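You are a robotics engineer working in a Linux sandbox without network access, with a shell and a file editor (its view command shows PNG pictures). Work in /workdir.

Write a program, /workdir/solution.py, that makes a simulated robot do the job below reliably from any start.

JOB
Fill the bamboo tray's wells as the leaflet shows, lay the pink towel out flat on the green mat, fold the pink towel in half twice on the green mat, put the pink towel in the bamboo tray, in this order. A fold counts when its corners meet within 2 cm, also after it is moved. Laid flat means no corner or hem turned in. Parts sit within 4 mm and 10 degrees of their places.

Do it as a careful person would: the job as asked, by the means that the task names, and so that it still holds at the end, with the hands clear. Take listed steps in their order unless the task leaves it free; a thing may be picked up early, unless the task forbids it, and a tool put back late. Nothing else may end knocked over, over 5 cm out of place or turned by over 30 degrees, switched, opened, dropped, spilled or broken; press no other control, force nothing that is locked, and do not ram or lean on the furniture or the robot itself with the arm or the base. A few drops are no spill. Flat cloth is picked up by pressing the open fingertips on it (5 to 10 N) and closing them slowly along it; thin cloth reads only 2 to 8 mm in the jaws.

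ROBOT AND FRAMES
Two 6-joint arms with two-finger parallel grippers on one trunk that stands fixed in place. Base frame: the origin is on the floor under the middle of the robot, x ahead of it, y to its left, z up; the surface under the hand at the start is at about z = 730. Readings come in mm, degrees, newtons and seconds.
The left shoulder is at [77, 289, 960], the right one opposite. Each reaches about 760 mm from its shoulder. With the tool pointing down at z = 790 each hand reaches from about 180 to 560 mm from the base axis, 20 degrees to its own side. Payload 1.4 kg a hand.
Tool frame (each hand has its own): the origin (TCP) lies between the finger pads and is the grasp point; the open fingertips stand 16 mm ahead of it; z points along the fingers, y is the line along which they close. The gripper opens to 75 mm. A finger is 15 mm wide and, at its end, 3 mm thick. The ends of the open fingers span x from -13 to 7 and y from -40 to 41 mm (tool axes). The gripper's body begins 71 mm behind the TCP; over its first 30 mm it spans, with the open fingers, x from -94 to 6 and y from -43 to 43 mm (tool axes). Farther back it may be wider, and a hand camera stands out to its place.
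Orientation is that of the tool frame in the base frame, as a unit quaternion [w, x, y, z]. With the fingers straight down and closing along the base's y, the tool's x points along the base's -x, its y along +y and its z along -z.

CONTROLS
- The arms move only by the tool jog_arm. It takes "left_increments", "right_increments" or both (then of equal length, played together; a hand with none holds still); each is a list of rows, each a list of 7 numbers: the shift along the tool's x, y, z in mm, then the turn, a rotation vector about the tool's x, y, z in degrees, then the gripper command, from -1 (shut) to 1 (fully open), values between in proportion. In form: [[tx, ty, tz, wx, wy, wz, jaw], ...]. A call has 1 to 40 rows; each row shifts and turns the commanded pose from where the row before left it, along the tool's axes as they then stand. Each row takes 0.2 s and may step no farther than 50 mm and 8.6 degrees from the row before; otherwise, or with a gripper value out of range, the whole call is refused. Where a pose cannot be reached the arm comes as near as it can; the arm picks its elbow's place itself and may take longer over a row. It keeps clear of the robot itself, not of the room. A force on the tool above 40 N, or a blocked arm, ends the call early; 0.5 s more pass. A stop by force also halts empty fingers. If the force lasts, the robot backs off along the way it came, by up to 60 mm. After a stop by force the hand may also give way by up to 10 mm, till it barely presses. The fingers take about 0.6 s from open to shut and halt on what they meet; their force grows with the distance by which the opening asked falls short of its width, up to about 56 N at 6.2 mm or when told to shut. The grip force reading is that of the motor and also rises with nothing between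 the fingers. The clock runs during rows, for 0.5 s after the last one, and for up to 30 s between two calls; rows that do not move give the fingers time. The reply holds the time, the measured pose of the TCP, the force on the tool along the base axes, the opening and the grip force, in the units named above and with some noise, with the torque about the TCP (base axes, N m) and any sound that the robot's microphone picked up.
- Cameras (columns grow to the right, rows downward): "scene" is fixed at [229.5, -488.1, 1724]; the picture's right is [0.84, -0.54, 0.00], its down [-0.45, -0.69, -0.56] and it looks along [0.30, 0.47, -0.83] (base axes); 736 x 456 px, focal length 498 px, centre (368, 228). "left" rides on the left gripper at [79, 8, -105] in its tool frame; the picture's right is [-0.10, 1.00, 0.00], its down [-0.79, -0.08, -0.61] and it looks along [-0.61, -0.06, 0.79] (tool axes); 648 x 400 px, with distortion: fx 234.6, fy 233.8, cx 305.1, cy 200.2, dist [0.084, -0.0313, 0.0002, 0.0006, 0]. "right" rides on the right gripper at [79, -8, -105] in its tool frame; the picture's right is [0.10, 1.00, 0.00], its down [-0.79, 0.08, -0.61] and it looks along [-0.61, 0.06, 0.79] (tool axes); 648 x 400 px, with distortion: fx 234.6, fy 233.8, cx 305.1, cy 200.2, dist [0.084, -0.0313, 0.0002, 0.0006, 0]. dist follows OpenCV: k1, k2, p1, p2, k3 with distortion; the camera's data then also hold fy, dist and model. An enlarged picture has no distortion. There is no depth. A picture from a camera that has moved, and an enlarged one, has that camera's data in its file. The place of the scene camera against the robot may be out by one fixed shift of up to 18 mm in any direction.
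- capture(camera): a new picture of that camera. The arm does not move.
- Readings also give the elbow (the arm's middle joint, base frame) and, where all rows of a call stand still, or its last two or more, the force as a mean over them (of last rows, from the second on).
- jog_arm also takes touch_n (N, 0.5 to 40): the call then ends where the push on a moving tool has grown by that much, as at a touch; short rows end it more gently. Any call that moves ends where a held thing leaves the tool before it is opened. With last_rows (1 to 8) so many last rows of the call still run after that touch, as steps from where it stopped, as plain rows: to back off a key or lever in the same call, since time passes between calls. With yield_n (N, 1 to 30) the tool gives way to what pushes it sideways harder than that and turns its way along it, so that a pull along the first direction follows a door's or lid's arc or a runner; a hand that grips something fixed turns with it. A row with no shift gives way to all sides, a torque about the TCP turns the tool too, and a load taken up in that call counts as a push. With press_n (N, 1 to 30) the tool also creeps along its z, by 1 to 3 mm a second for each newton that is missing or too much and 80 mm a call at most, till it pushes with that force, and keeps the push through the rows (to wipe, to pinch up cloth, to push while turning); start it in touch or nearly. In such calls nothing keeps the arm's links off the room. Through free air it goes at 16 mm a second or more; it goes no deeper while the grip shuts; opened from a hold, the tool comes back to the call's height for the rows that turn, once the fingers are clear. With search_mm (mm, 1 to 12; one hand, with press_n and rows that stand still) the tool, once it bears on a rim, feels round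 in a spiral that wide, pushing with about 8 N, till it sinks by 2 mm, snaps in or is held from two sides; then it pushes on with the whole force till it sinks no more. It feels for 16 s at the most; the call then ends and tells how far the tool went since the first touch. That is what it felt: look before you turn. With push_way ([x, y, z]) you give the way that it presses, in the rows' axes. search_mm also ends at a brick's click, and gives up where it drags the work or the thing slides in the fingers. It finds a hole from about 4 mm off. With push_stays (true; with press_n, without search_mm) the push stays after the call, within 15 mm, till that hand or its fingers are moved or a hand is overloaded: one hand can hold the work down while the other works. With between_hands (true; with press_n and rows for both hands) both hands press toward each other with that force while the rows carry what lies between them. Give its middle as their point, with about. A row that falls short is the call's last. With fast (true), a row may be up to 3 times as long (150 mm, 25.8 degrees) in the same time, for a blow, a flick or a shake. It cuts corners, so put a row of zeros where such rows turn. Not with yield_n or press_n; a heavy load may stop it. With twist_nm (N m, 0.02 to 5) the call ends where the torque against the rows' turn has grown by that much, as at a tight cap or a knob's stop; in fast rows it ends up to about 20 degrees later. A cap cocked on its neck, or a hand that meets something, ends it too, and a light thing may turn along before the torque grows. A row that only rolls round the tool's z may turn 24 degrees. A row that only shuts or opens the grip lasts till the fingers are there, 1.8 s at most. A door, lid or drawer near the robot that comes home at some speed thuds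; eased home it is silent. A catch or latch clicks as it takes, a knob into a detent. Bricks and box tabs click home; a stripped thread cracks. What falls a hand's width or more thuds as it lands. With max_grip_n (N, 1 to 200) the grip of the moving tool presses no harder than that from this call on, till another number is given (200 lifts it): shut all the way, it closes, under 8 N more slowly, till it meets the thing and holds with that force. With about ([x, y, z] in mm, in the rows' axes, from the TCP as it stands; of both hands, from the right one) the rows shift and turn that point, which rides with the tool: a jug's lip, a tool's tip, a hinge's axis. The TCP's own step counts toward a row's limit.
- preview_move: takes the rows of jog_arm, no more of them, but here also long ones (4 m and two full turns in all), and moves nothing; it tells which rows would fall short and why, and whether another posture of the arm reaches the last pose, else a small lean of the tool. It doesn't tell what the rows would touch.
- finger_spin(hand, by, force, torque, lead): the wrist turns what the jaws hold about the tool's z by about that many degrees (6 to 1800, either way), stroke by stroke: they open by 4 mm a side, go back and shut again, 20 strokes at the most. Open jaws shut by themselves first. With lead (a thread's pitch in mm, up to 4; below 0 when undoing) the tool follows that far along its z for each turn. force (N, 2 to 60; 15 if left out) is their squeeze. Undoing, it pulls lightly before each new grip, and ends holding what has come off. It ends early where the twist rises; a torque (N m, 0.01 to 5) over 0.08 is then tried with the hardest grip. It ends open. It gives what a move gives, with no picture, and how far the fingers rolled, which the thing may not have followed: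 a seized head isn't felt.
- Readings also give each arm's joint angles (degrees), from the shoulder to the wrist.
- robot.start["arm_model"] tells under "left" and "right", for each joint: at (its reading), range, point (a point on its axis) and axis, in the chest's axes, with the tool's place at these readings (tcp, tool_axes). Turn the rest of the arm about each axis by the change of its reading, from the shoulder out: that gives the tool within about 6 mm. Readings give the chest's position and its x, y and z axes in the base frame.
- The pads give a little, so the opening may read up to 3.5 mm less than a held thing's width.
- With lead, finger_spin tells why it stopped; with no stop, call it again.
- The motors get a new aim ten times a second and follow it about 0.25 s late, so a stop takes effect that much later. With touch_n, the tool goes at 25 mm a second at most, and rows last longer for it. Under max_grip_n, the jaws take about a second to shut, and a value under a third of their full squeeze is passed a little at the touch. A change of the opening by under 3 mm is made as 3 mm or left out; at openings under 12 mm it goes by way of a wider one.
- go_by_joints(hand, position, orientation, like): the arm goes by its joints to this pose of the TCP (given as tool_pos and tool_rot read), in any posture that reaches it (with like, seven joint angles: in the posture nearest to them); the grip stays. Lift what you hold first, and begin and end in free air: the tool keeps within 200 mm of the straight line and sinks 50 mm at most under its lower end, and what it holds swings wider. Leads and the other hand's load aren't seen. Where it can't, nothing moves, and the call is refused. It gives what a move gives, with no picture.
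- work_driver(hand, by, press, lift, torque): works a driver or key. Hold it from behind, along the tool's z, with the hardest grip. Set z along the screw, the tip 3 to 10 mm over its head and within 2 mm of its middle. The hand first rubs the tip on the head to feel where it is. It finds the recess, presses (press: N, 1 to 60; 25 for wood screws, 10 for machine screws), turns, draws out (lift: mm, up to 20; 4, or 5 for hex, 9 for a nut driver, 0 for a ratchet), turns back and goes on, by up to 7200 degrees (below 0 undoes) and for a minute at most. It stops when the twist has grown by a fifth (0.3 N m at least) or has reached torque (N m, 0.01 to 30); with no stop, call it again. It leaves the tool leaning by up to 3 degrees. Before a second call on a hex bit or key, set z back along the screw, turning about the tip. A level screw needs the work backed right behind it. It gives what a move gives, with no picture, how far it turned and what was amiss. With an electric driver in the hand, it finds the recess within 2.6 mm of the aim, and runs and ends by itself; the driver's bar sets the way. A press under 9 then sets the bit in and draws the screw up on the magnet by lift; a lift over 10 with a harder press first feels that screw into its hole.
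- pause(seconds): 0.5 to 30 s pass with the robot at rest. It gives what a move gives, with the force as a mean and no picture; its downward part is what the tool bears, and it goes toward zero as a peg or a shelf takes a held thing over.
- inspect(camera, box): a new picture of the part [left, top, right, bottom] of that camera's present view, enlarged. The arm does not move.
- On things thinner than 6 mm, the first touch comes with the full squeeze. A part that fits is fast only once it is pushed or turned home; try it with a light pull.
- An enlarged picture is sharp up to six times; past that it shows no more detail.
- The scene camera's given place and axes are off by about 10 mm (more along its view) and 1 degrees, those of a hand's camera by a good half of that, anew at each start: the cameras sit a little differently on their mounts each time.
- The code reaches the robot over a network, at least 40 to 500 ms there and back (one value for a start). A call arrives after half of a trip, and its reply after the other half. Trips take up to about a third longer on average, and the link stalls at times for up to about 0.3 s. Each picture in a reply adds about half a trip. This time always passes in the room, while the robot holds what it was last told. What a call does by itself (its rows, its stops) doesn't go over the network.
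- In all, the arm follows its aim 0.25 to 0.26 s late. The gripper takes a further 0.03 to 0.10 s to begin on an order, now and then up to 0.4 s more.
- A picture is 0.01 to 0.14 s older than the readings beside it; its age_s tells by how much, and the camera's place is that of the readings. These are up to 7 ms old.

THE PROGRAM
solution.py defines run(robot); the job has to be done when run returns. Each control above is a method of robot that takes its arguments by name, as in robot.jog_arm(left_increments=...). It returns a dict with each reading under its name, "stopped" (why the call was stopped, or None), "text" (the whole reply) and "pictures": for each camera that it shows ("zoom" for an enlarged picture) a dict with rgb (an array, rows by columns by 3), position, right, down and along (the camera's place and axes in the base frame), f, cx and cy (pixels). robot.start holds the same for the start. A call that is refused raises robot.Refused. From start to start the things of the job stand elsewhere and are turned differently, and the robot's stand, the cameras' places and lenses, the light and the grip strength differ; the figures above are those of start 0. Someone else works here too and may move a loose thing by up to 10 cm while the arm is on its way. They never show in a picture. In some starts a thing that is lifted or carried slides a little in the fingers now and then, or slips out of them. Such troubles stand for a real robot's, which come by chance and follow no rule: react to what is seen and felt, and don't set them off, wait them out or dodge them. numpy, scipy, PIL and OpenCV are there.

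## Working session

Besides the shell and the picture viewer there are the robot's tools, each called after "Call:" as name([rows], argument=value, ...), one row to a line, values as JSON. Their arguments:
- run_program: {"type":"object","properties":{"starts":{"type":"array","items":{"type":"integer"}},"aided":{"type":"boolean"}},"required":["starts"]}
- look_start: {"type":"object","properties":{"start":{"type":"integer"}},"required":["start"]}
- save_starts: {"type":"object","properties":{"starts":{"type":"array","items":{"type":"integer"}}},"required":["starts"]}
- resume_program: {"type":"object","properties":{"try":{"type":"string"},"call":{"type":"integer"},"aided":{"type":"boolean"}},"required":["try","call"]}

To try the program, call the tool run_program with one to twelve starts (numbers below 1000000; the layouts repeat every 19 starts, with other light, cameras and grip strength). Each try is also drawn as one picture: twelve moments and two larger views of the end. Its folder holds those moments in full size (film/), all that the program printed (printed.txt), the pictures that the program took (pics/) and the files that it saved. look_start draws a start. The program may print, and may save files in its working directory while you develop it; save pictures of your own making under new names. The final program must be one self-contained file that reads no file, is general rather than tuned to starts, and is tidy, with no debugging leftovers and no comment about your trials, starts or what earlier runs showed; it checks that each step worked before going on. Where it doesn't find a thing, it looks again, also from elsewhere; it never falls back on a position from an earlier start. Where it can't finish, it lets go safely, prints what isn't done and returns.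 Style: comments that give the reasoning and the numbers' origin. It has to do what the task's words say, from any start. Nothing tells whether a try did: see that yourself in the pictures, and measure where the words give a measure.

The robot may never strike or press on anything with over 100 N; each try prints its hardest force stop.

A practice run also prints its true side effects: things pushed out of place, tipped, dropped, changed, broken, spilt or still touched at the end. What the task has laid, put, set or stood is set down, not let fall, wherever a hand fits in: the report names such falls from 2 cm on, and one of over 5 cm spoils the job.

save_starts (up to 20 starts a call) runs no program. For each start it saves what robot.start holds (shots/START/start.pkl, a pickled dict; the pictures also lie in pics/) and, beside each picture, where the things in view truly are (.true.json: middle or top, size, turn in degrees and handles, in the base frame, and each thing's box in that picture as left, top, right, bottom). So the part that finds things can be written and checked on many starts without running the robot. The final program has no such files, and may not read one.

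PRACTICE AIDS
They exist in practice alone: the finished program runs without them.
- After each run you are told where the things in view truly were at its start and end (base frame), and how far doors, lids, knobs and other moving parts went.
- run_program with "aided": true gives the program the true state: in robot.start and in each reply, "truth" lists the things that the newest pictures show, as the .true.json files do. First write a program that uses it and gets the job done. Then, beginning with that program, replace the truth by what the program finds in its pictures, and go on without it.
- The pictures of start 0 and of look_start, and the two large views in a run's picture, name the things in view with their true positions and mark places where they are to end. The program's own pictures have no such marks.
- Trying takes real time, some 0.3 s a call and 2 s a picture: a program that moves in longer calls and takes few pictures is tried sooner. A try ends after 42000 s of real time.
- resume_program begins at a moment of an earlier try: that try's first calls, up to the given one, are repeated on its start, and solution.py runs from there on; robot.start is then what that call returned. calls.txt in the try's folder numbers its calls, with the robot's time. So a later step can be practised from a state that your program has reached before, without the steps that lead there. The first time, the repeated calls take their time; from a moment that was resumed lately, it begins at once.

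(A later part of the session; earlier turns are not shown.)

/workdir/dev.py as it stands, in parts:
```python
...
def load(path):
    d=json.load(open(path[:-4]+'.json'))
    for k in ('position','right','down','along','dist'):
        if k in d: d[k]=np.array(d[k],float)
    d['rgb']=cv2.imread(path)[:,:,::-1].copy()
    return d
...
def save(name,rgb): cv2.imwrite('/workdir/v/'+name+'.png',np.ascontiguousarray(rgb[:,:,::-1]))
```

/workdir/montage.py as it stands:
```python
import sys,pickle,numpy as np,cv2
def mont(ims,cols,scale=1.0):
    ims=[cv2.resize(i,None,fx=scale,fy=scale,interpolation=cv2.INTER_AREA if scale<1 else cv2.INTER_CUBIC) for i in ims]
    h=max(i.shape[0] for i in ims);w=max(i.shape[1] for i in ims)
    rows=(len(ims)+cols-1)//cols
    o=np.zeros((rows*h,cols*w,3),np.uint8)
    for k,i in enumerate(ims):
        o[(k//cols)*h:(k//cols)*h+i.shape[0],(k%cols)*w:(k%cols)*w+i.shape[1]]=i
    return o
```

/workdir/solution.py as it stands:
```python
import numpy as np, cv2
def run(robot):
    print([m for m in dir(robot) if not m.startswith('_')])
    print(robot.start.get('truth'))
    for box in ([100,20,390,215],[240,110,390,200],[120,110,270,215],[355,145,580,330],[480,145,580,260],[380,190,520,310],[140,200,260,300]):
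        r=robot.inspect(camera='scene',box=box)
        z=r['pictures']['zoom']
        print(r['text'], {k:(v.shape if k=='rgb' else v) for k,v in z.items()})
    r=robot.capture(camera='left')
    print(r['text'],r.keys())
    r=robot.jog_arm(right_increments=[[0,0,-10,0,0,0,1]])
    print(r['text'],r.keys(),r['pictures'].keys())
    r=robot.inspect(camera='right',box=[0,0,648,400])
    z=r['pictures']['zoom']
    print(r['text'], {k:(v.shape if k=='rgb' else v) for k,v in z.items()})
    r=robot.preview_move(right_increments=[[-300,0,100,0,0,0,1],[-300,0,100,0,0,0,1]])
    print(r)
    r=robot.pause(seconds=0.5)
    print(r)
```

```bash
cd /workdir
cat > xlib.py <<'E'
import numpy as np, cv2, time, pickle, math
from scipy.spatial.transform import Rotation as Rot
R0=np.diag([-1.,1.,-1.])
def rv(v): return Rot.from_rotvec(np.radians(v)).as_matrix()
def lg(R): return np.degrees(Rot.from_matrix(R).as_rotvec())
def ori(head,pitch=0,roll=0):
    return rv([0,0,head])@rv([0,-pitch,0])@rv([roll,0,0])@R0
def quat(q): return Rot.from_quat([q[1],q[2],q[3],q[0]]).as_matrix()
class X:
    def __init__(s,robot):
        s.r=robot; s.last=robot.start; s.log=[]
        s.cmd={h:s.pose(h) for h in ('left','right')}
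        s.jaw={h:min(1,s.last[h+'_width']/37.5-1) for h in ('left','right')}
        s.t0=time.time(); s.n=0; s.pics=[]
    def pose(s,h): return np.array(s.last[h+'_tool_pos'],float),quat(s.last[h+'_tool_rot'])
    def sync(s,h): s.cmd[h]=s.pose(h)
    def rows(s,h,path):
        p,R=s.cmd[h]; out=[]
        for (p2,R2,j) in path:
            out.append([float(x) for x in (*(R.T@(p2-p)),*lg(R.T@R2),j)]); p,R=p2,R2
        s.cmd[h]=(p,R); s.jaw[h]=j
        return out
    def jog(s,paths,tag='',**kw):
        n=max(len(v) for v in paths.values())
        paths={h:v+[v[-1]]*(n-len(v)) for h,v in paths.items()}
        for i in range(0,n,40):
            a={h+'_increments':s.rows(h,v[i:i+40]) for h,v in paths.items()}
            t=time.time()
            r=s.r.jog_arm(**a,**kw); s.last=r; s.n+=1
            for h in paths:
                p,R=s.pose(h)
                print(f"#{s.n} {tag} t={r['t']} real={time.time()-t:.1f} {h} pos={p} err={np.round(p-s.cmd[h][0],1)} rot={np.round(lg(R@s.cmd[h][1].T),1)} F={r[h+'_ft_force']} w={r[h+'_width']} g={r[h+'_gripper_force']} q={r[h+'_joint angles']} stop={r['stopped']}",flush=True)
            extra=[l for l in r['text'].split('\n') if not l.startswith(('left_','right_','chest','t:','right joints','left joints'))]
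            if extra: print('   ',extra)
            if r['stopped']: break
        return r
    def line(s,h,p2,R2=None,jaw=None,step=30,turn=7,frm=None,n=None):
        p,R=frm[:2] if frm else s.cmd[h]
        j0=frm[2] if frm else s.jaw[h]
        p2=np.array(p2,float); R2=R if R2 is None else R2; jaw=j0 if jaw is None else jaw
        w=lg(R.T@R2)
        n=n or max(1,math.ceil(np.linalg.norm(p2-p)/step),math.ceil(np.linalg.norm(w)/turn))
        return [(p+(p2-p)*k/n,R@rv(w*k/n),jaw) for k in range(1,n+1)]
    def go(s,h,p,R=None,jaw=None,step=30,tag='',**kw):
        return s.jog({h:s.line(h,p,R,jaw,step)},tag,**kw)
    def pic(s,cam,box=None,tag=''):
        t=time.time(); s.n+=1
        r=s.r.capture(camera=cam) if box is None else s.r.inspect(camera=cam,box=[int(b) for b in box])
        c=dict(r['pictures'][cam if box is None else 'zoom']); c['cam']=cam; c['truth']=r.get('truth'); c['tag']=tag; c['n']=s.n
        c['read']={k:v for k,v in s.last.items() if k not in('pictures','text','truth')}
        print(f"#{s.n} pic {cam} {tag} real={time.time()-t:.1f}",flush=True)
        s.pics.append(c); return c
    def dump(s): pickle.dump(s.pics,open('pics.pkl','wb'))
E
cat > exp.py <<'E'
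def run(robot):
    x=X(robot)
    import os,sys; print(os.getcwd(), os.path.exists('/workdir/dev.py'))
    T={t['name']:t for t in robot.start['truth'] if 'centre' in t}
    tray=np.array(T['bamboo tray']['centre'])
    try:
        x.jog({'left':x.line('left',[230,480,950],ori(30,10)),'right':x.line('right',[230,-520,950],ori(-40,10))})
        x.pic('scene')
        rng=np.random.default_rng(1)
        for k in range(16):
            p=np.array([tray[0]+rng.uniform(-130,60),tray[1]+rng.uniform(-90,130),rng.uniform(850,930)])
            R=ori(rng.uniform(-50,60),rng.uniform(-5,15),rng.uniform(-10,10))
            x.go('right',p,R,step=40); x.pic('right')
            if k%4==0:
                x.go('right',p+[0,0,15]); x.go('right',p); x.pic('right')
                x.go('right',p+[0,15,0]); x.go('right',p); x.pic('right')
        x.go('right',[230,-520,950],ori(-40,10),step=40)
        for k in range(10):
            p=np.array([rng.uniform(280,450),rng.uniform(-80,100),rng.uniform(850,930)])
            R=ori(rng.uniform(-100,-30),rng.uniform(-5,15),rng.uniform(-10,10))
            x.go('left',p,R,step=40); x.pic('left')
    finally: x.dump()
E
cat xlib.py exp.py > solution.py
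```

```text
(no output)
```

Call:
run_program(starts=[4,0], aided=true)

```text
start 4: the program ran to its end; ended at 74 s after 79 calls; force stops 0; side effects: none; picture: runs/003_start4/film.png
truly, at the start (base frame, mm): base coat bottle middle [378.0, -283.0, 772.0], turned -175.0 degrees; colour coat bottle middle [422.0, -214.0, 772.0], turned -175.0 degrees; gloss coat bottle middle [466.0, -145.0, 772.0], turned -175.0 degrees; nail oil bottle middle [478.0, -279.0, 772.0], turned -175.0 degrees; sanding block middle [368.0, -149.0, 772.0], turned -175.0 degrees; pink towel middle [493.0, 240.0, 751.0], its own corners [[572.0, 317.0, 733.0], [453.0, 256.0, 732.0], [382.0, 179.0, 733.0], [642.0, 247.0, 733.0]], 29% lying open; green mat top [510.0, 15.0, 730.0], turned 90.0 degrees; bamboo tray top [423.0, -218.0, 735.0], turned -175.0 degrees; swatch stick middle [474.0, -518.0, 748.0], turned 89.0 degrees; swatch stick middle [508.0, -518.0, 748.0], turned 90.0 degrees; bamboo tray middle [425.0, -244.0, 743.0], turned -175.0 degrees; swatch stick middle [541.0, -518.0, 748.0], turned 91.0 degrees; stick rest middle [560.0, -520.0, 737.0], turned -90.0 degrees; swatch stick middle [579.0, -518.0, 748.0], turned 89.0 degrees; swatch stick middle [613.0, -518.0, 748.0], turned 90.0 degrees
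truly, at the end (base frame, mm): base coat bottle middle [378.0, -283.0, 772.0], turned -175.0 degrees; colour coat bottle middle [422.0, -214.0, 772.0], turned -175.0 degrees; gloss coat bottle middle [466.0, -145.0, 772.0], turned -175.0 degrees; nail oil bottle middle [478.0, -279.0, 772.0], turned -175.0 degrees; sanding block middle [368.0, -149.0, 772.0], turned -175.0 degrees; pink towel middle [493.0, 240.0, 751.0], its own corners [[572.0, 317.0, 733.0], [453.0, 256.0, 732.0], [382.0, 179.0, 733.0], [642.0, 247.0, 733.0]], 29% lying open; green mat top [510.0, 15.0, 730.0], turned 90.0 degrees; bamboo tray top [423.0, -218.0, 735.0], turned -175.0 degrees; leaflet middle [724.0, 47.0, 863.0], turned -103.0 degrees; swatch stick middle [474.0, -518.0, 748.0], turned 89.0 degrees; bamboo tray middle [425.0, -244.0, 743.0], turned -175.0 degrees; swatch stick middle [508.0, -518.0, 748.0], turned 90.0 degrees; swatch stick middle [541.0, -518.0, 748.0], turned 91.0 degrees; stick rest middle [560.0, -520.0, 737.0], turned -90.0 degrees; swatch stick middle [579.0, -518.0, 748.0], turned 89.0 degrees; fan stand middle [525.0, -735.0, 762.0], turned -90.0 degrees
229.9 -521.   949.2] err=[-0.1 -1.  -0.8] rot=[-0.5  0.2 -2. ] F=[-0.9, 1.0, -0.6] w=75.0 g=0.2 q=[-51.7, 2.0, 0.0, 108.7, 59.3, 88.8, -9.6] stop=None
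#60  t=59.6 real=2.1 left pos=[300.   33.3 882.1] err=[ 2.  -0.7  1.7] rot=[-0.6 -0.9  1.1] F=[-1.6, 1.0, 0.5] w=75.0 g=0.1 q=[47.6, 23.2, 0.0, 98.3, 49.5, 88.8, -0.6] stop=None
#61 pic left  real=0.9
#62  t=61.2 real=1.1 left pos=[435.   28.2 914.3] err=[ 7.6 -5.6 -0.5] rot=[-1.1 -2.8  1.9] F=[-1.2, 1.3, -0.2] w=75.0 g=0.1 q=[36.5, 53.7, 0.0, 40.5, 82.0, 82.4, -37.9] stop=None
#63 pic left  real=0.6
#64  t=62.6 real=0.8 left pos=[453.  -24.8 886.1] err=[ 3.7 11.4 15.6] rot=[-7.   0.9  7.1] F=[-3.3, 2.2, -2.1] w=75.0 g=0.0 q=[42.5, 65.8, 0.0, 23.9, 82.0, 88.2, -44.8] stop=None
    ['left hand out of reach, approached as far as the arm can: row 3 (row 3: joint 4 at its end (1 is at the shoulder); short by 11.0 mm and 3.0 degrees)']
#65 pic left  real=0.7
#66  t=64.2 real=1.0 left pos=[391.9 -30.3 899.4] err=[-6.7 26.5 19.3] rot=[-1.6  3.9  5.2] F=[4.3, -3.6, 0.4] w=75.0 g=0.1 q=[44.0, 54.2, 0.0, 43.1, 76.9, 82.4, -20.6] stop=None
#67 pic left  real=0.6
#68  t=65.8 real=1.1 left pos=[357.4  91.7 923.4] err=[-22.3  20.6  15.3] rot=[-1.9  4.2  7.9] F=[2.7, -2.1, 0.0] w=75.0 g=0.0 q=[34.8, 29.6, 0.0, 79.7, 70.9, 81.5, -31.8] stop=None
#69 pic left  real=0.8
#70  t=67.4 real=1.0 left pos=[290.7 -35.4 900.6] err=[-8.   8.  27.9] rot=[-3.9  4.3  5.6] F=[-2.6, 2.9, -1.1] w=75.0 g=0.0 q=[55.4, 39.2, 0.0, 69.5, 68.7, 85.3, -16.8] stop=None
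#71 pic left  real=0.5
#72  t=69.2 real=1.2 left pos=[428.3  83.7 925.2] err=[-16.9  24.3  11.9] rot=[-3.5  3.5  5.7] F=[-3.9, 3.0, -0.7] w=75.0 g=0.0 q=[32.2, 39.5, 0.0, 63.1, 70.2, 92.4, -8.2] stop=None
#73 pic left  real=0.6
#74  t=70.8 real=1.0 left pos=[384.4  29.9 874.6] err=[-12.8  19.8  18.4] rot=[-2.5  2.3  7.6] F=[-4.6, 2.8, 0.0] w=75.0 g=0.1 q=[37.9, 51.0, 0.0, 55.9, 76.4, 79.9, -20.6] stop=None
#75 pic left  real=0.6
#76  t=72.2 real=0.9 left pos=[341.6  82.3 890.7] err=[-24.4  21.   17.1] rot=[-1.2  4.7  5.3] F=[2.2, -1.6, 0.0] w=75.0 g=0.0 q=[33.3, 29.0, 0.0, 88.8, 60.8, 78.5, -7.5] stop=None
#77 pic left  real=0.6
#78  t=73.6 real=0.8 left pos=[422.8  20.9 886.3] err=[-21.2  28.6  12.7] rot=[-7.9  2.4  5. ] F=[-4.1, 2.8, -1.4] w=75.0 g=0.1 q=[36.4, 60.6, 0.0, 34.6, 84.3, 87.0, 0.5] stop=None
    ['left hand out of reach, approached as far as the arm can: row 3 (row 3: joint 4 at its end (1 is at the shoulder); short by 19.0 mm and 3.0 degrees)']
#79 pic left  real=0.6

start 0: the program ran to its end; ended at 101 s after 79 calls; force stops 0; side effects: none; picture: runs/003_start0/film.png
truly, at the start (base frame, mm): base coat bottle middle [485.0, -305.0, 772.0], turned -90.0 degrees; colour coat bottle middle [420.0, -255.0, 772.0], turned -90.0 degrees; gloss coat bottle middle [355.0, -205.0, 772.0], turned -90.0 degrees; nail oil bottle middle [490.0, -205.0, 772.0], turned -90.0 degrees; sanding block middle [350.0, -303.0, 772.0], turned -90.0 degrees; pink towel middle [453.0, 241.0, 753.0], its own corners [[498.0, 336.0, 733.0], [398.0, 247.0, 733.0], [350.0, 171.0, 733.0], [616.0, 284.0, 733.0]], 30% lying open; green mat top [560.0, 65.0, 730.0], turned 90.0 degrees; bamboo tray top [424.0, -255.0, 735.0], turned -90.0 degrees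; swatch stick middle [524.0, -468.0, 748.0], turned 89.0 degrees; swatch stick middle [558.0, -468.0, 748.0], turned 90.0 degrees; bamboo tray middle [450.0, -255.0, 743.0], turned -90.0 degrees; swatch stick middle [592.0, -468.0, 748.0], turned 91.0 degrees
truly, at the end (base frame, mm): base coat bottle middle [485.0, -305.0, 772.0], turned -90.0 degrees; colour coat bottle middle [420.0, -255.0, 772.0], turned -90.0 degrees; gloss coat bottle middle [355.0, -205.0, 772.0], turned -90.0 degrees; nail oil bottle middle [490.0, -205.0, 772.0], turned -90.0 degrees; sanding block middle [350.0, -303.0, 772.0], turned -90.0 degrees; pink towel middle [453.0, 241.0, 753.0], its own corners [[498.0, 336.0, 733.0], [398.0, 247.0, 733.0], [350.0, 171.0, 733.0], [616.0, 284.0, 733.0]], 30% lying open; green mat top [560.0, 65.0, 730.0], turned 90.0 degrees; bamboo tray top [424.0, -255.0, 735.0], turned -90.0 degrees; bamboo tray middle [450.0, -255.0, 743.0], turned -90.0 degrees; leaflet middle [779.0, -26.0, 863.0], turned -80.0 degrees; swatch stick middle [524.0, -468.0, 748.0], turned 89.0 degrees; swatch stick middle [558.0, -468.0, 748.0], turned 90.0 degrees; swatch stick middle [592.0, -468.0, 748.0], turned 91.0 degrees; fan stand middle [575.0, -685.0, 762.0], turned -90.0 degrees; stick rest middle [610.0, -470.0, 737.0], turned -90.0 degrees
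20.9  948.3] err=[ 0.5 -0.9 -1.7] rot=[-0.3  0.5 -2. ] F=[0.1, -0.2, -0.1] w=74.9 g=0.0 q=[-51.5, 2.3, 0.0, 108.5, 59.4, 89.0, -9.4] stop=None
#60  t=79.8 real=2.1 left pos=[299.9  31.7 881.2] err=[ 1.9 -2.3  0.8] rot=[-0.6 -0.7  1. ] F=[-2.0, 1.1, -0.5] w=74.9 g=0.1 q=[47.6, 23.6, 0.0, 97.8, 49.6, 88.6, -0.6] stop=None
#61 pic left  real=1.0
#62  t=82.0 real=1.3 left pos=[436.   28.  914.6] err=[ 8.6 -5.8 -0.2] rot=[-1.1 -2.7  2.2] F=[-2.6, 1.4, -0.7] w=74.9 g=0.0 q=[36.5, 54.6, 0.0, 38.7, 82.9, 82.4, -37.7] stop=None
#63 pic left  real=0.8
#64  t=84.1 real=1.1 left pos=[438.8 -11.  888.2] err=[-10.5  25.2  17.7] rot=[-3.8  4.3  7.4] F=[-3.2, 2.9, -0.5] w=74.9 g=0.1 q=[42.3, 65.9, 0.0, 23.3, 87.1, 87.9, -45.0] stop=None
    ['left hand out of reach, approached as far as the arm can: row 3 (row 3: joint 4 at its end (1 is at the shoulder); short by 12.0 mm and 3.0 degrees)']
#65 pic left  real=0.8
#66  t=86.5 real=1.1 left pos=[392.7 -30.7 898.2] err=[-5.9 26.1 18.1] rot=[-1.1  4.   5.4] F=[4.7, -3.3, 1.2] w=74.9 g=0.0 q=[44.0, 55.0, 0.0, 41.8, 77.6, 82.5, -20.5] stop=None
#67 pic left  real=1.1
#68  t=88.8 real=1.3 left pos=[360.3  93.1 922.3] err=[-19.4  22.   14.2] rot=[-2.   4.   7.6] F=[4.0, -1.6, -0.3] w=74.9 g=0.1 q=[34.4, 29.8, 0.0, 79.7, 70.6, 81.6, -32.4] stop=None
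#69 pic left  real=0.8
#70  t=91.2 real=1.3 left pos=[290.4 -34.7 900.2] err=[-8.3  8.7 27.5] rot=[-3.7  4.3  5.8] F=[-2.7, 2.6, -1.0] w=74.9 g=0.1 q=[55.4, 39.1, 0.0, 69.8, 68.5, 85.5, -16.7] stop=None
#71 pic left  real=0.8
#72  t=93.7 real=1.8 left pos=[428.3  84.  925.4] err=[-16.9  24.6  12.1] rot=[-3.3  3.3  5.7] F=[-3.7, 2.0, -1.0] w=74.9 g=0.0 q=[32.3, 39.3, 0.0, 63.4, 70.0, 92.6, -8.2] stop=None
#73 pic left  real=0.8
#74  t=96.0 real=1.3 left pos=[384.   30.8 874.1] err=[-13.2  20.7  17.9] rot=[-2.4  2.7  7.7] F=[-3.4, 3.0, -1.3] w=74.9 g=0.0 q=[37.8, 51.3, 0.0, 55.6, 76.8, 79.8, -20.6] stop=None
#75 pic left  real=0.7
#76  t=98.0 real=1.1 left pos=[342.5  83.3 890.2] err=[-23.5  22.   16.6] rot=[-1.3  4.8  5.6] F=[2.6, -1.8, -0.5] w=74.9 g=0.1 q=[33.0, 29.0, 0.0, 88.9, 60.7, 78.4, -7.4] stop=None
#77 pic left  real=1.0
#78  t=100.2 real=1.3 left pos=[417.5  26.9 889.8] err=[-26.5  34.6  16.2] rot=[-6.6  3.8  5.1] F=[-4.9, 3.4, -0.5] w=74.9 g=0.2 q=[36.3, 60.8, 0.0, 33.9, 86.7, 87.1, 0.5] stop=None
    ['left hand out of reach, approached as far as the arm can: row 3 (row 3: joint 4 at its end (1 is at the shoulder); short by 20.0 mm and 3.0 degrees)']
#79 pic left  real=0.8
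```

```bash
cd /workdir; ls runs runs/*start0; cut -c1-230 runs/*_start0/printed.txt | head -90
```

```text
runs:
002_start4
003_start0
003_start4

runs/003_start0:
calls.txt
film
film.png
pics
pics.pkl
printed.txt
solution.py
/workdir/runs/003_start0 True
#1  t=3.4 real=2.2 left pos=[226.5 476.9 948.1] err=[-3.5 -3.1 -1.9] rot=[-0.1  1.1  1. ] F=[-1.4, -2.0, -0.6] w=74.9 g=0.0 q=[-45.4, -4.9, 0.0, 115.6, 60.3, 88.2, -14.4] stop=None
#1  t=3.4 real=2.2 right pos=[ 228.8 -520.2  949.7] err=[-1.2 -0.2 -0.3] rot=[0.2 0.4 0.4] F=[1.0, -0.7, 0.7] w=74.9 g=0.1 q=[-51.8, 2.3, 0.0, 108.3, 60.1, 88.1, -12.0] stop=None
#2 pic scene  real=0.8
#3  t=7.7 real=2.5 right pos=[ 419.5 -135.6  861.5] err=[ 2.3  0.3 -0. ] rot=[ 0.5 -1.2 -1.1] F=[-2.1, -1.7, 0.0] w=74.9 g=0.0 q=[27.8, 37.0, 0.0, 82.3, 57.7, 91.0, -25.5] stop=None
#4 pic right  real=0.9
#5  t=9.3 real=0.9 right pos=[ 419.  -136.3  873.3] err=[ 1.8 -0.4 -3.2] rot=[ 0.1 -0.4 -0.4] F=[0.2, -0.1, -1.2] w=74.9 g=0.0 q=[27.7, 36.9, 0.0, 79.8, 61.1, 91.0, -26.2] stop=None
#6  t=10.4 real=0.9 right pos=[ 415.8 -138.   864.5] err=[-1.4 -2.1  3. ] rot=[-0.2  0.2 -0.4] F=[-0.4, -0.5, 0.4] w=74.9 g=0.1 q=[27.8, 37.3, 0.0, 81.3, 59.9, 91.0, -26.1] stop=None
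#7 pic right  real=0.7
#8  t=12.1 real=1.0 right pos=[ 419.6 -122.   862.3] err=[ 2.4 -1.1  0.8] rot=[ 0.3 -0.6  0.6] F=[-3.4, -2.5, -0.3] w=74.9 g=0.1 q=[29.4, 38.9, 0.0, 79.1, 59.6, 91.0, -25.6] stop=None
#9  t=13.2 real=0.8 right pos=[ 415.1 -136.8  860. ] err=[-2.1 -0.9 -1.5] rot=[-0.4  0.5 -0.6] F=[2.7, 2.4, -0.9] w=74.9 g=0.1 q=[27.9, 37.9, 0.0, 81.4, 59.6, 91.0, -25.9] stop=None
#10 pic right  real=0.8
#11  t=17.8 real=3.0 right pos=[ 477.3 -254.   891.6] err=[ 0.   1.  -2.4] rot=[0.3 0.2 1.2] F=[0.5, 1.2, -1.5] w=74.9 g=0.0 q=[4.5, 34.5, 0.0, 78.6, 59.9, 96.9, 49.7] stop=None
#12 pic right  real=1.0
#13  t=20.7 real=1.9 right pos=[ 385.1 -171.9  873.1] err=[ 2.5 -0.4 -1.2] rot=[-0.5 -0.3 -1.3] F=[3.1, 1.5, 0.1] w=74.9 g=0.2 q=[19.6, 32.0, 0.0, 88.4, 62.3, 91.5, 21.0] stop=None
#14 pic right  real=0.9
#15  t=23.0 real=1.1 right pos=[ 356.  -289.1  909.2] err=[-2.7 -1.8 -0.8] rot=[-0.9  1.1 -0.9] F=[3.0, -0.6, 0.9] w=74.9 g=0.1 q=[-4.2, 10.6, 0.0, 109.2, 54.1, 83.0, 15.9] stop=None
#16 pic right  real=1.0
#17  t=25.5 real=1.4 right pos=[ 510.9 -186.6  893.9] err=[ 8.2 -1.1  0.6] rot=[-0.1 -2.4  0.9] F=[-2.3, -0.6, -0.7] w=74.9 g=0.1 q=[8.5, 52.0, 0.0, 49.6, 73.1, 81.3, 27.6] stop=None
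#18 pic right  real=0.7
#19  t=27.2 real=0.9 right pos=[ 505.9 -186.5  909.4] err=[ 3.2 -1.   1.1] rot=[-0.2 -1.1  0.5] F=[-5.8, -1.0, -0.3] w=74.9 g=0.1 q=[8.6, 52.7, 0.0, 44.9, 78.5, 81.3, 27.9] stop=None
#20  t=28.3 real=0.8 right pos=[ 498.6 -187.6  893.5] err=[-4.1 -2.1  0.2] rot=[-0.5  0.9  0.6] F=[2.9, 0.8, 0.8] w=74.9 g=0.1 q=[8.6, 52.6, 0.0, 48.9, 76.6, 81.3, 27.9] stop=None
#21 pic right  real=1.0
#22  t=30.0 real=1.0 right pos=[ 502.9 -172.8  895.3] err=[ 0.2 -2.3  2. ] rot=[-0.2 -0.3  0.6] F=[-4.6, -0.8, -1.1] w=74.9 g=0.0 q=[10.2, 53.1, 0.0, 47.5, 76.0, 81.2, 29.4] stop=None
#23  t=31.2 real=0.8 right pos=[ 502.7 -186.2  892.1] err=[-0.  -0.7 -1.2] rot=[-0.3  0.4 -0.6] F=[3.9, 0.4, -0.6] w=74.9 g=0.0 q=[8.6, 53.1, 0.0, 48.4, 76.0, 81.2, 29.1] stop=None
#24 pic right  real=0.8
#25  t=34.3 real=1.9 right pos=[ 415.1 -319.1  900.3] err=[-3.   0.4  0.4] rot=[-0.5  1.1 -1.9] F=[2.9, 0.1, 0.3] w=74.9 g=0.1 q=[-3.7, 28.2, 0.0, 87.0, 65.2, 79.5, -37.7] stop=None
#26 pic right  real=1.0
#27  t=38.2 real=2.4 right pos=[ 324.7 -228.4  887.2] err=[-2.8  0.3  0.5] rot=[0.2 0.8 2. ] F=[2.0, 0.2, -0.4] w=74.9 g=0.1 q=[8.8, 1.4, 0.0, 124.4, 44.6, 91.1, 49.4] stop=None
#28 pic right  real=0.7
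#29  t=41.3 real=1.8 right pos=[ 434.8 -288.   917.4] err=[ 2.1 -0.2  0.2] rot=[-0.2 -0.7 -1.3] F=[-2.7, 0.2, -0.5] w=74.9 g=0.0 q=[0.0, 28.3, 0.0, 82.7, 63.5, 84.7, -4.7] stop=None
#30 pic right  real=1.1
#31  t=43.8 real=1.3 right pos=[ 349.5 -164.3  904.3] err=[ 1.4  0.4 -0.4] rot=[ 0.1 -0.3 -0.9] F=[2.9, 1.2, -0.2] w=74.9 g=0.0 q=[23.8, 23.7, 0.0, 93.5, 64.9, 84.4, -11.9] stop=None
#32 pic right  real=0.7
#33  t=45.5 real=0.9 right pos=[ 350.1 -163.6  917.4] err=[ 2.   1.1 -2.3] rot=[-0.  -0.3 -0.5] F=[0.1, -0.5, -1.2] w=74.9 g=0.0 q=[23.9, 23.4, 0.0, 90.9, 67.9, 84.4, -12.2] stop=None
#34  t=46.6 real=0.9 right pos=[ 345.5 -165.9  908. ] err=[-2.6 -1.2  3.3] rot=[-0.3  0.5 -0.5] F=[0.3, 0.4, 0.8] w=74.9 g=0.1 q=[23.9, 23.5, 0.0, 93.2, 66.4, 84.4, -12.2] stop=None
#35 pic right  real=0.9
#36  t=48.3 real=0.9 right pos=[ 347.7 -151.8  906.1] err=[-0.4 -2.1  1.4] rot=[-0.1  0.   0.8] F=[-2.3, -2.1, -0.7] w=74.9 g=0.2 q=[25.9, 24.8, 0.0, 91.7, 66.0, 84.4, -11.5] stop=None
#37  t=49.4 real=0.8 right pos=[ 346.8 -164.4  905. ] err=[-1.3  0.3  0.3] rot=[-0.3  0.5 -0.6] F=[2.5, 0.7, -0.2] w=74.9 g=0.0 q=[24.0, 24.0, 0.0, 93.1, 65.9, 84.4, -12.0] stop=None
#38 pic right  real=0.8
#39  t=51.8 real=1.4 right pos=[ 353.5 -327.6  919.1] err=[-2.9 -0.5  0.7] rot=[-0.4  1.1 -1.7] F=[2.3, -0.2, 0.5] w=74.9 g=0.2 q=[-3.9, 5.7, 0.0, 111.5, 54.9, 81.7, -46.3] stop=None
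#40 pic right  real=1.0
#41  t=53.9 real=1.2 right pos=[ 369.8 -342.   903.1] err=[-2.3  1.4  1.4] rot=[0.5 0.4 1.8] F=[-0.2, -0.1, 1.5] w=74.9 g=0.1 q=[-5.0, 8.3, 0.0, 112.6, 47.5, 86.3, -35.1] stop=None
#42 pic right  real=0.8
#43  t=56.4 real=1.6 right pos=[ 363.5 -202.4  914.4] err=[ 2.6  1.9 -0. ] rot=[ 1.  -0.9  0.3] F=[-2.8, -1.8, -0.8] w=74.9 g=0.1 q=[22.6, 19.8, 0.0, 96.4, 64.1, 90.8, -33.6] stop=None
#44 pic right  real=0.8
#45  t=60.9 real=2.7 right pos=[ 486.  -251.8  898.5] err=[-4.   0.2  1.3] rot=[0.2 0.6 1.7] F=[-2.5, 0.0, -0.7] w=74.9 g=0.0 q=[2.3, 32.3, 0.0, 81.2, 55.2, 90.4, 47.3] stop=None
#46 pic right  real=1.0
#47  t=62.5 real=0.9 right pos=[ 491.8 -251.3  910.2] err=[ 1.8  0.7 -2. ] rot=[ 0.4 -0.2  0.6] F=[0.9, 0.7, -1.2] w=74.9 g=0.0 q=[2.2, 32.3, 0.0, 78.7, 56.9, 90.4, 48.4] stop=None
#48  t=63.7 real=0.8 right pos=[ 487.1 -251.4  900.3] err=[-2.9  0.6  3.1] rot=[0.4 0.5 0.4] F=[-0.6, 0.5, 1.0] w=74.9 g=0.1 q=[2.2, 32.4, 0.0, 80.7, 55.6, 90.4, 48.4] stop=None
#49 pic right  real=0.7
#50  t=65.4 real=0.9 right pos=[ 488.2 -237.1  898.5] err=[-1.8 -0.1  1.3] rot=[0.4 0.4 0.8] F=[-3.6, -0.2, -0.2] w=74.9 g=0.0 q=[4.1, 32.7, 0.0, 80.8, 55.0, 90.7, 50.0] stop=None
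#51  t=66.5 real=0.7 right pos=[ 489.  -250.9  898.1] err=[-1.   1.1  0.9] rot=[ 0.4  0.5 -0.6] F=[1.2, -0.3, 0.5] w=74.9 g=0.1 q=[2.4, 32.6, 0.0, 80.9, 55.0, 90.8, 49.6] stop=None
#52 pic right  real=1.0
#53  t=68.8 real=1.2 right pos=[ 481.1 -145.   904.5] err=[4.  5.2 1.7] rot=[ 1.8 -1.3 -0.8] F=[-4.4, -1.5, -0.8] w=74.9 g=0.0 q=[20.0, 44.5, 0.0, 59.0, 71.1, 100.1, 44.1] stop=None
#54 pic right  real=0.7
#55  t=71.2 real=1.3 right pos=[ 482.3 -331.6  917.3] err=[ 4.4 -0.4  1.3] rot=[-0.8 -1.  -1. ] F=[-3.8, -0.6, -1.1] w=74.9 g=0.0 q=[-5.0, 44.1, 0.0, 57.3, 77.0, 95.1, 27.9] stop=None
#56 pic right  real=0.8
#57  t=73.3 real=1.2 right pos=[ 445.3 -307.5  881.3] err=[-6.1 -1.8 -0.4] rot=[-0.3  1.3  1.4] F=[3.6, -0.5, 0.4] w=74.9 g=0.0 q=[-4.8, 37.0, 0.0, 78.1, 67.1, 91.8, 43.1] stop=None
#58 pic right  real=0.7
#59  t=76.4 real=1.8 right pos=[ 230.5 -520.9  948.3] err=[ 0.5 -0.9 -1.7] rot=[-0.3  0.5 -2. ] F=[0.1, -0.2, -0.1] w=74.9 g=0.0 q=[-51.5, 2.3, 0.0, 108.5, 59.4, 89.0, -9.4] stop=None
#60  t=79.8 real=2.1 left pos=[299.9  31.7 881.2] err=[ 1.9 -2.3  0.8] rot=[-0.6 -0.7  1. ] F=[-2.0, 1.1, -0.5] w=74.9 g=0.1 q=[47.6, 23.6, 0.0, 97.8, 49.6, 88.6, -0.6] stop=None
#61 pic left  real=1.0
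#62  t=82.0 real=1.3 left pos=[436.   28.  914.6] err=[ 8.6 -5.8 -0.2] rot=[-1.1 -2.7  2.2] F=[-2.6, 1.4, -0.7] w=74.9 g=0.0 q=[36.5, 54.6, 0.0, 38.7, 82.9, 82.4, -37.7] stop=None
#63 pic left  real=0.8
#64  t=84.1 real=1.1 left pos=[438.8 -11.  888.2] err=[-10.5  25.2  17.7] rot=[-3.8  4.3  7.4] F=[-3.2, 2.9, -0.5] w=74.9 g=0.1 q=[42.3, 65.9, 0.0, 23.3, 87.1, 87.9, -45.0] stop=None
    ['left hand out of reach, approached as far as the arm can: row 3 (row 3: joint 4 at its end (1 is at the shoulder); short by 12.0 mm and 3.0 degrees)']
#65 pic left  real=0.8
#66  t=86.5 real=1.1 left pos=[392.7 -30.7 898.2] err=[-5.9 26.1 18.1] rot=[-1.1  4.   5.4] F=[4.7, -3.3, 1.2] w=74.9 g=0.0 q=[44.0, 55.0, 0.0, 41.8, 77.6, 82.5, -20.5] stop=None
#67 pic left  real=1.1
#68  t=88.8 real=1.3 left pos=[360.3  93.1 922.3] err=[-19.4  22.   14.2] rot=[-2.   4.   7.6] F=[4.0, -1.6, -0.3] w=74.9 g=0.1 q=[34.4, 29.8, 0.0, 79.7, 70.6, 81.6, -32.4] stop=None
#69 pic left  real=0.8
#70  t=91.2 real=1.3 left pos=[290.4 -34.7 900.2] err=[-8.3  8.7 27.5] rot=[-3.7  4.3  5.8] F=[-2.7, 2.6, -1.0] w=74.9 g=0.1 q=[55.4, 39.1, 0.0, 69.8, 68.5, 85.5, -16.7] stop=None
#71 pic left  real=0.8
#72  t=93.7 real=1.8 left pos=[428.3  84.  925.4] err=[-16.9  24.6  12.1] rot=[-3.3  3.3  5.7] F=[-3.7, 2.0, -1.0] w=74.9 g=0.0 q=[32.3, 39.3, 0.0, 63.4, 70.0, 92.6, -8.2] stop=None
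#73 pic left  real=0.8
#74  t=96.0 real=1.3 left pos=[384.   30.8 874.1] err=[-13.2  20.7  17.9] rot=[-2.4  2.7  7.7] F=[-3.4, 3.0, -1.3] w=74.9 g=0.0 q=[37.8, 51.3, 0.0, 55.6, 76.8, 79.8, -20.6] stop=None
#75 pic left  real=0.7
#76  t=98.0 real=1.1 left pos=[342.5  83.3 890.2] err=[-23.5  22.   16.6] rot=[-1.3  4.8  5.6] F=[2.6, -1.8, -0.5] w=74.9 g=0.1 q=[33.0, 29.0, 0.0, 88.9, 60.7, 78.4, -7.4] stop=None
#77 pic left  real=1.0
#78  t=100.2 real=1.3 left pos=[417.5  26.9 889.8] err=[-26.5  34.6  16.2] rot=[-6.6  3.8  5.1] F=[-4.9, 3.4, -0.5] w=74.9 g=0.2 q=[36.3, 60.8, 0.0, 33.9, 86.7, 87.1, 0.5] stop=None
    ['left hand out of reach, approached as far as the arm can: row 3 (row 3: joint 4 at its end (1 is at the shoulder); short by 20.0 mm and 3.0 degrees)']
#79 pic left  real=0.8
```

```bash
cd /workdir
python3 -c "
from dev import *
P=pickle.load(open('runs/003_start0/pics.pkl','rb'))
save('a',mont([P[i]['rgb'] for i in (1,4,6,10,12,25)],2))
"
```

```text
(no output)
```

View /workdir/v/a.png

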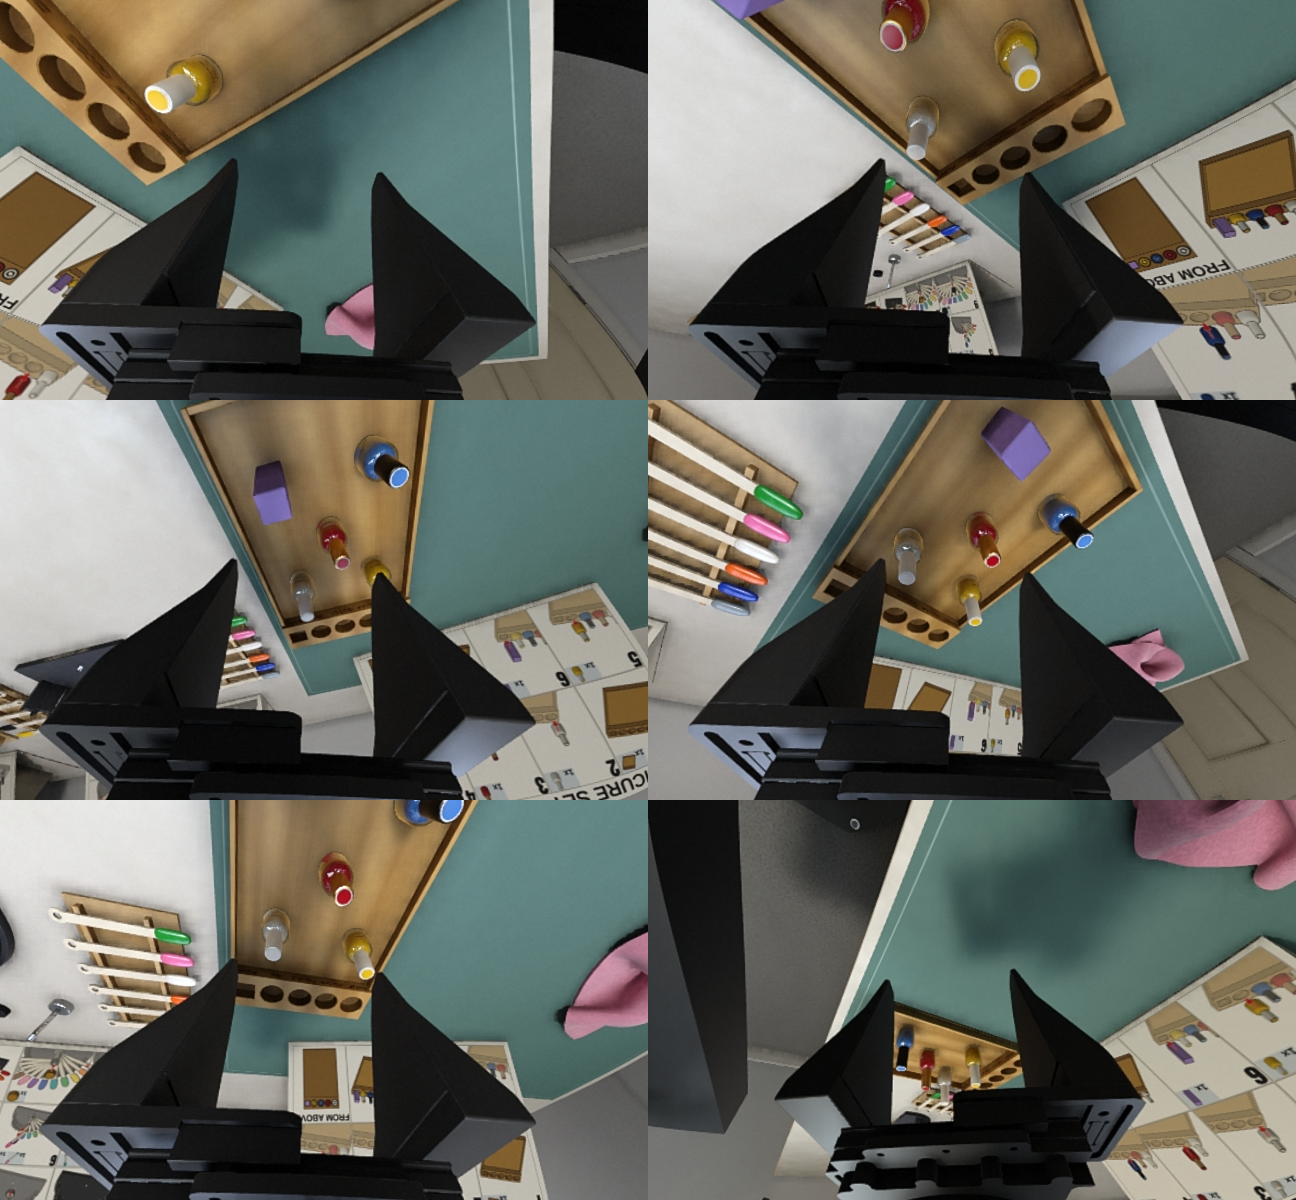

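Call:
save_starts(starts=[19,20,21,22,23,24,25,26,27,28,29,30,31,32,33,34,35,36,37,38])

```text
shots/19: start.pkl, pics/000_scene.true.json, pics/000_right.true.json, pics/000_left.true.json
shots/20: start.pkl, pics/000_scene.true.json, pics/000_right.true.json, pics/000_left.true.json
shots/21: start.pkl, pics/000_scene.true.json, pics/000_right.true.json, pics/000_left.true.json
shots/22: start.pkl, pics/000_scene.true.json, pics/000_right.true.json, pics/000_left.true.json
shots/23: start.pkl, pics/000_scene.true.json, pics/000_right.true.json, pics/000_left.true.json
shots/24: start.pkl, pics/000_scene.true.json, pics/000_right.true.json, pics/000_left.true.json
shots/25: start.pkl, pics/000_scene.true.json, pics/000_right.true.json, pics/000_left.true.json
shots/26: start.pkl, pics/000_scene.true.json, pics/000_right.true.json, pics/000_left.true.json
shots/27: start.pkl, pics/000_scene.true.json, pics/000_right.true.json, pics/000_left.true.json
shots/28: start.pkl, pics/000_scene.true.json, pics/000_right.true.json, pics/000_left.true.json
shots/29: start.pkl, pics/000_scene.true.json, pics/000_right.true.json, pics/000_left.true.json
shots/30: start.pkl, pics/000_scene.true.json, pics/000_right.true.json, pics/000_left.true.json
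shots/31: start.pkl, pics/000_scene.true.json, pics/000_right.true.json, pics/000_left.true.json
shots/32: start.pkl, pics/000_scene.true.json, pics/000_right.true.json, pics/000_left.true.json
shots/33: start.pkl, pics/000_scene.true.json, pics/000_right.true.json, pics/000_left.true.json
shots/34: start.pkl, pics/000_scene.true.json, pics/000_right.true.json, pics/000_left.true.json
shots/35: start.pkl, pics/000_scene.true.json, pics/000_right.true.json, pics/000_left.true.json
shots/36: start.pkl, pics/000_scene.true.json, pics/000_right.true.json, pics/000_left.true.json
shots/37: start.pkl, pics/000_scene.true.json, pics/000_right.true.json, pics/000_left.true.json
shots/38: start.pkl, pics/000_scene.true.json, pics/000_right.true.json, pics/000_left.true.json
```

```bash
cd /workdir; python3 -c "
from dev import *
ims=[]
for s in range(19,39):
    d=pickle.load(open(f'shots/{s}/start.pkl','rb'))
    im=d['pictures']['scene']['rgb'].copy()
    cv2.putText(im,str(s),(10,40),0,1.4,(255,255,0),2)
    ims.append(im)
save('a',mont(ims,4,0.55))
for s in (0,19,38,1,20,2,21):
    d=pickle.load(open(f'shots/{s}/start.pkl','rb'))
    print(s,d['pictures']['scene']['position'],d['pictures']['scene']['f'],[(d['pictures'][c]['f'],d['pictures'][c]['cx'],d['pictures'][c]['rgb'].shape) for c in ('left','right')])
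    for t in json.load(open(f'shots/{s}/pics/000_scene.true.json'))['things']:
        if t['name'] in('pink towel',): print('   ',t['own_corners'])
"
```

```text
0 [ 229.5 -488.1 1724. ] 498.3 [(234.6, 305.1, (400, 648, 3)), (234.6, 305.1, (400, 648, 3))]
    [[498.0, 336.0, 733.0], [398.0, 247.0, 733.0], [350.0, 171.0, 733.0], [616.0, 284.0, 733.0]]
19 [ 132.   54. 1835.] 563.3 [(234.6, 305.1, (400, 648, 3)), (234.6, 305.1, (400, 648, 3))]
    [[498.0, 336.0, 733.0], [398.0, 247.0, 733.0], [350.0, 171.0, 733.0], [616.0, 284.0, 733.0]]
38 [   1.3  829.  1186.5] 506.7 [(234.6, 305.1, (400, 648, 3)), (234.6, 305.1, (400, 648, 3))]
    [[498.0, 336.0, 733.0], [398.0, 247.0, 733.0], [350.0, 171.0, 733.0], [616.0, 284.0, 733.0]]
1 [  61.7  340.2 1839.3] 458.0 [(234.6, 305.1, (400, 648, 3)), (234.6, 305.1, (400, 648, 3))]
    [[463.0, 477.0, 733.0], [353.0, 400.0, 733.0], [303.0, 321.0, 733.0], [552.0, 417.0, 733.0]]
20 [ -41.7  862.8 1401.3] 436.2 [(234.6, 305.1, (400, 648, 3)), (234.6, 305.1, (400, 648, 3))]
    [[463.0, 478.0, 733.0], [352.0, 400.0, 733.0], [303.0, 321.0, 733.0], [552.0, 417.0, 733.0]]
2 [-399.8  899.  2093. ] 626.4 [(234.6, 305.1, (400, 648, 3)), (234.6, 305.1, (400, 648, 3))]
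    [[581.0, 228.0, 733.0], [466.0, 157.0, 733.0], [403.0, 98.0, 735.0], [661.0, 161.0, 738.0]]
21 [ 180.2 -545.5 1731.9] 450.0 [(234.6, 305.1, (400, 648, 3)), (234.6, 305.1, (400, 648, 3))]
    [[581.0, 228.0, 733.0], [466.0, 157.0, 733.0], [403.0, 98.0, 735.0], [661.0, 161.0, 738.0]]
```

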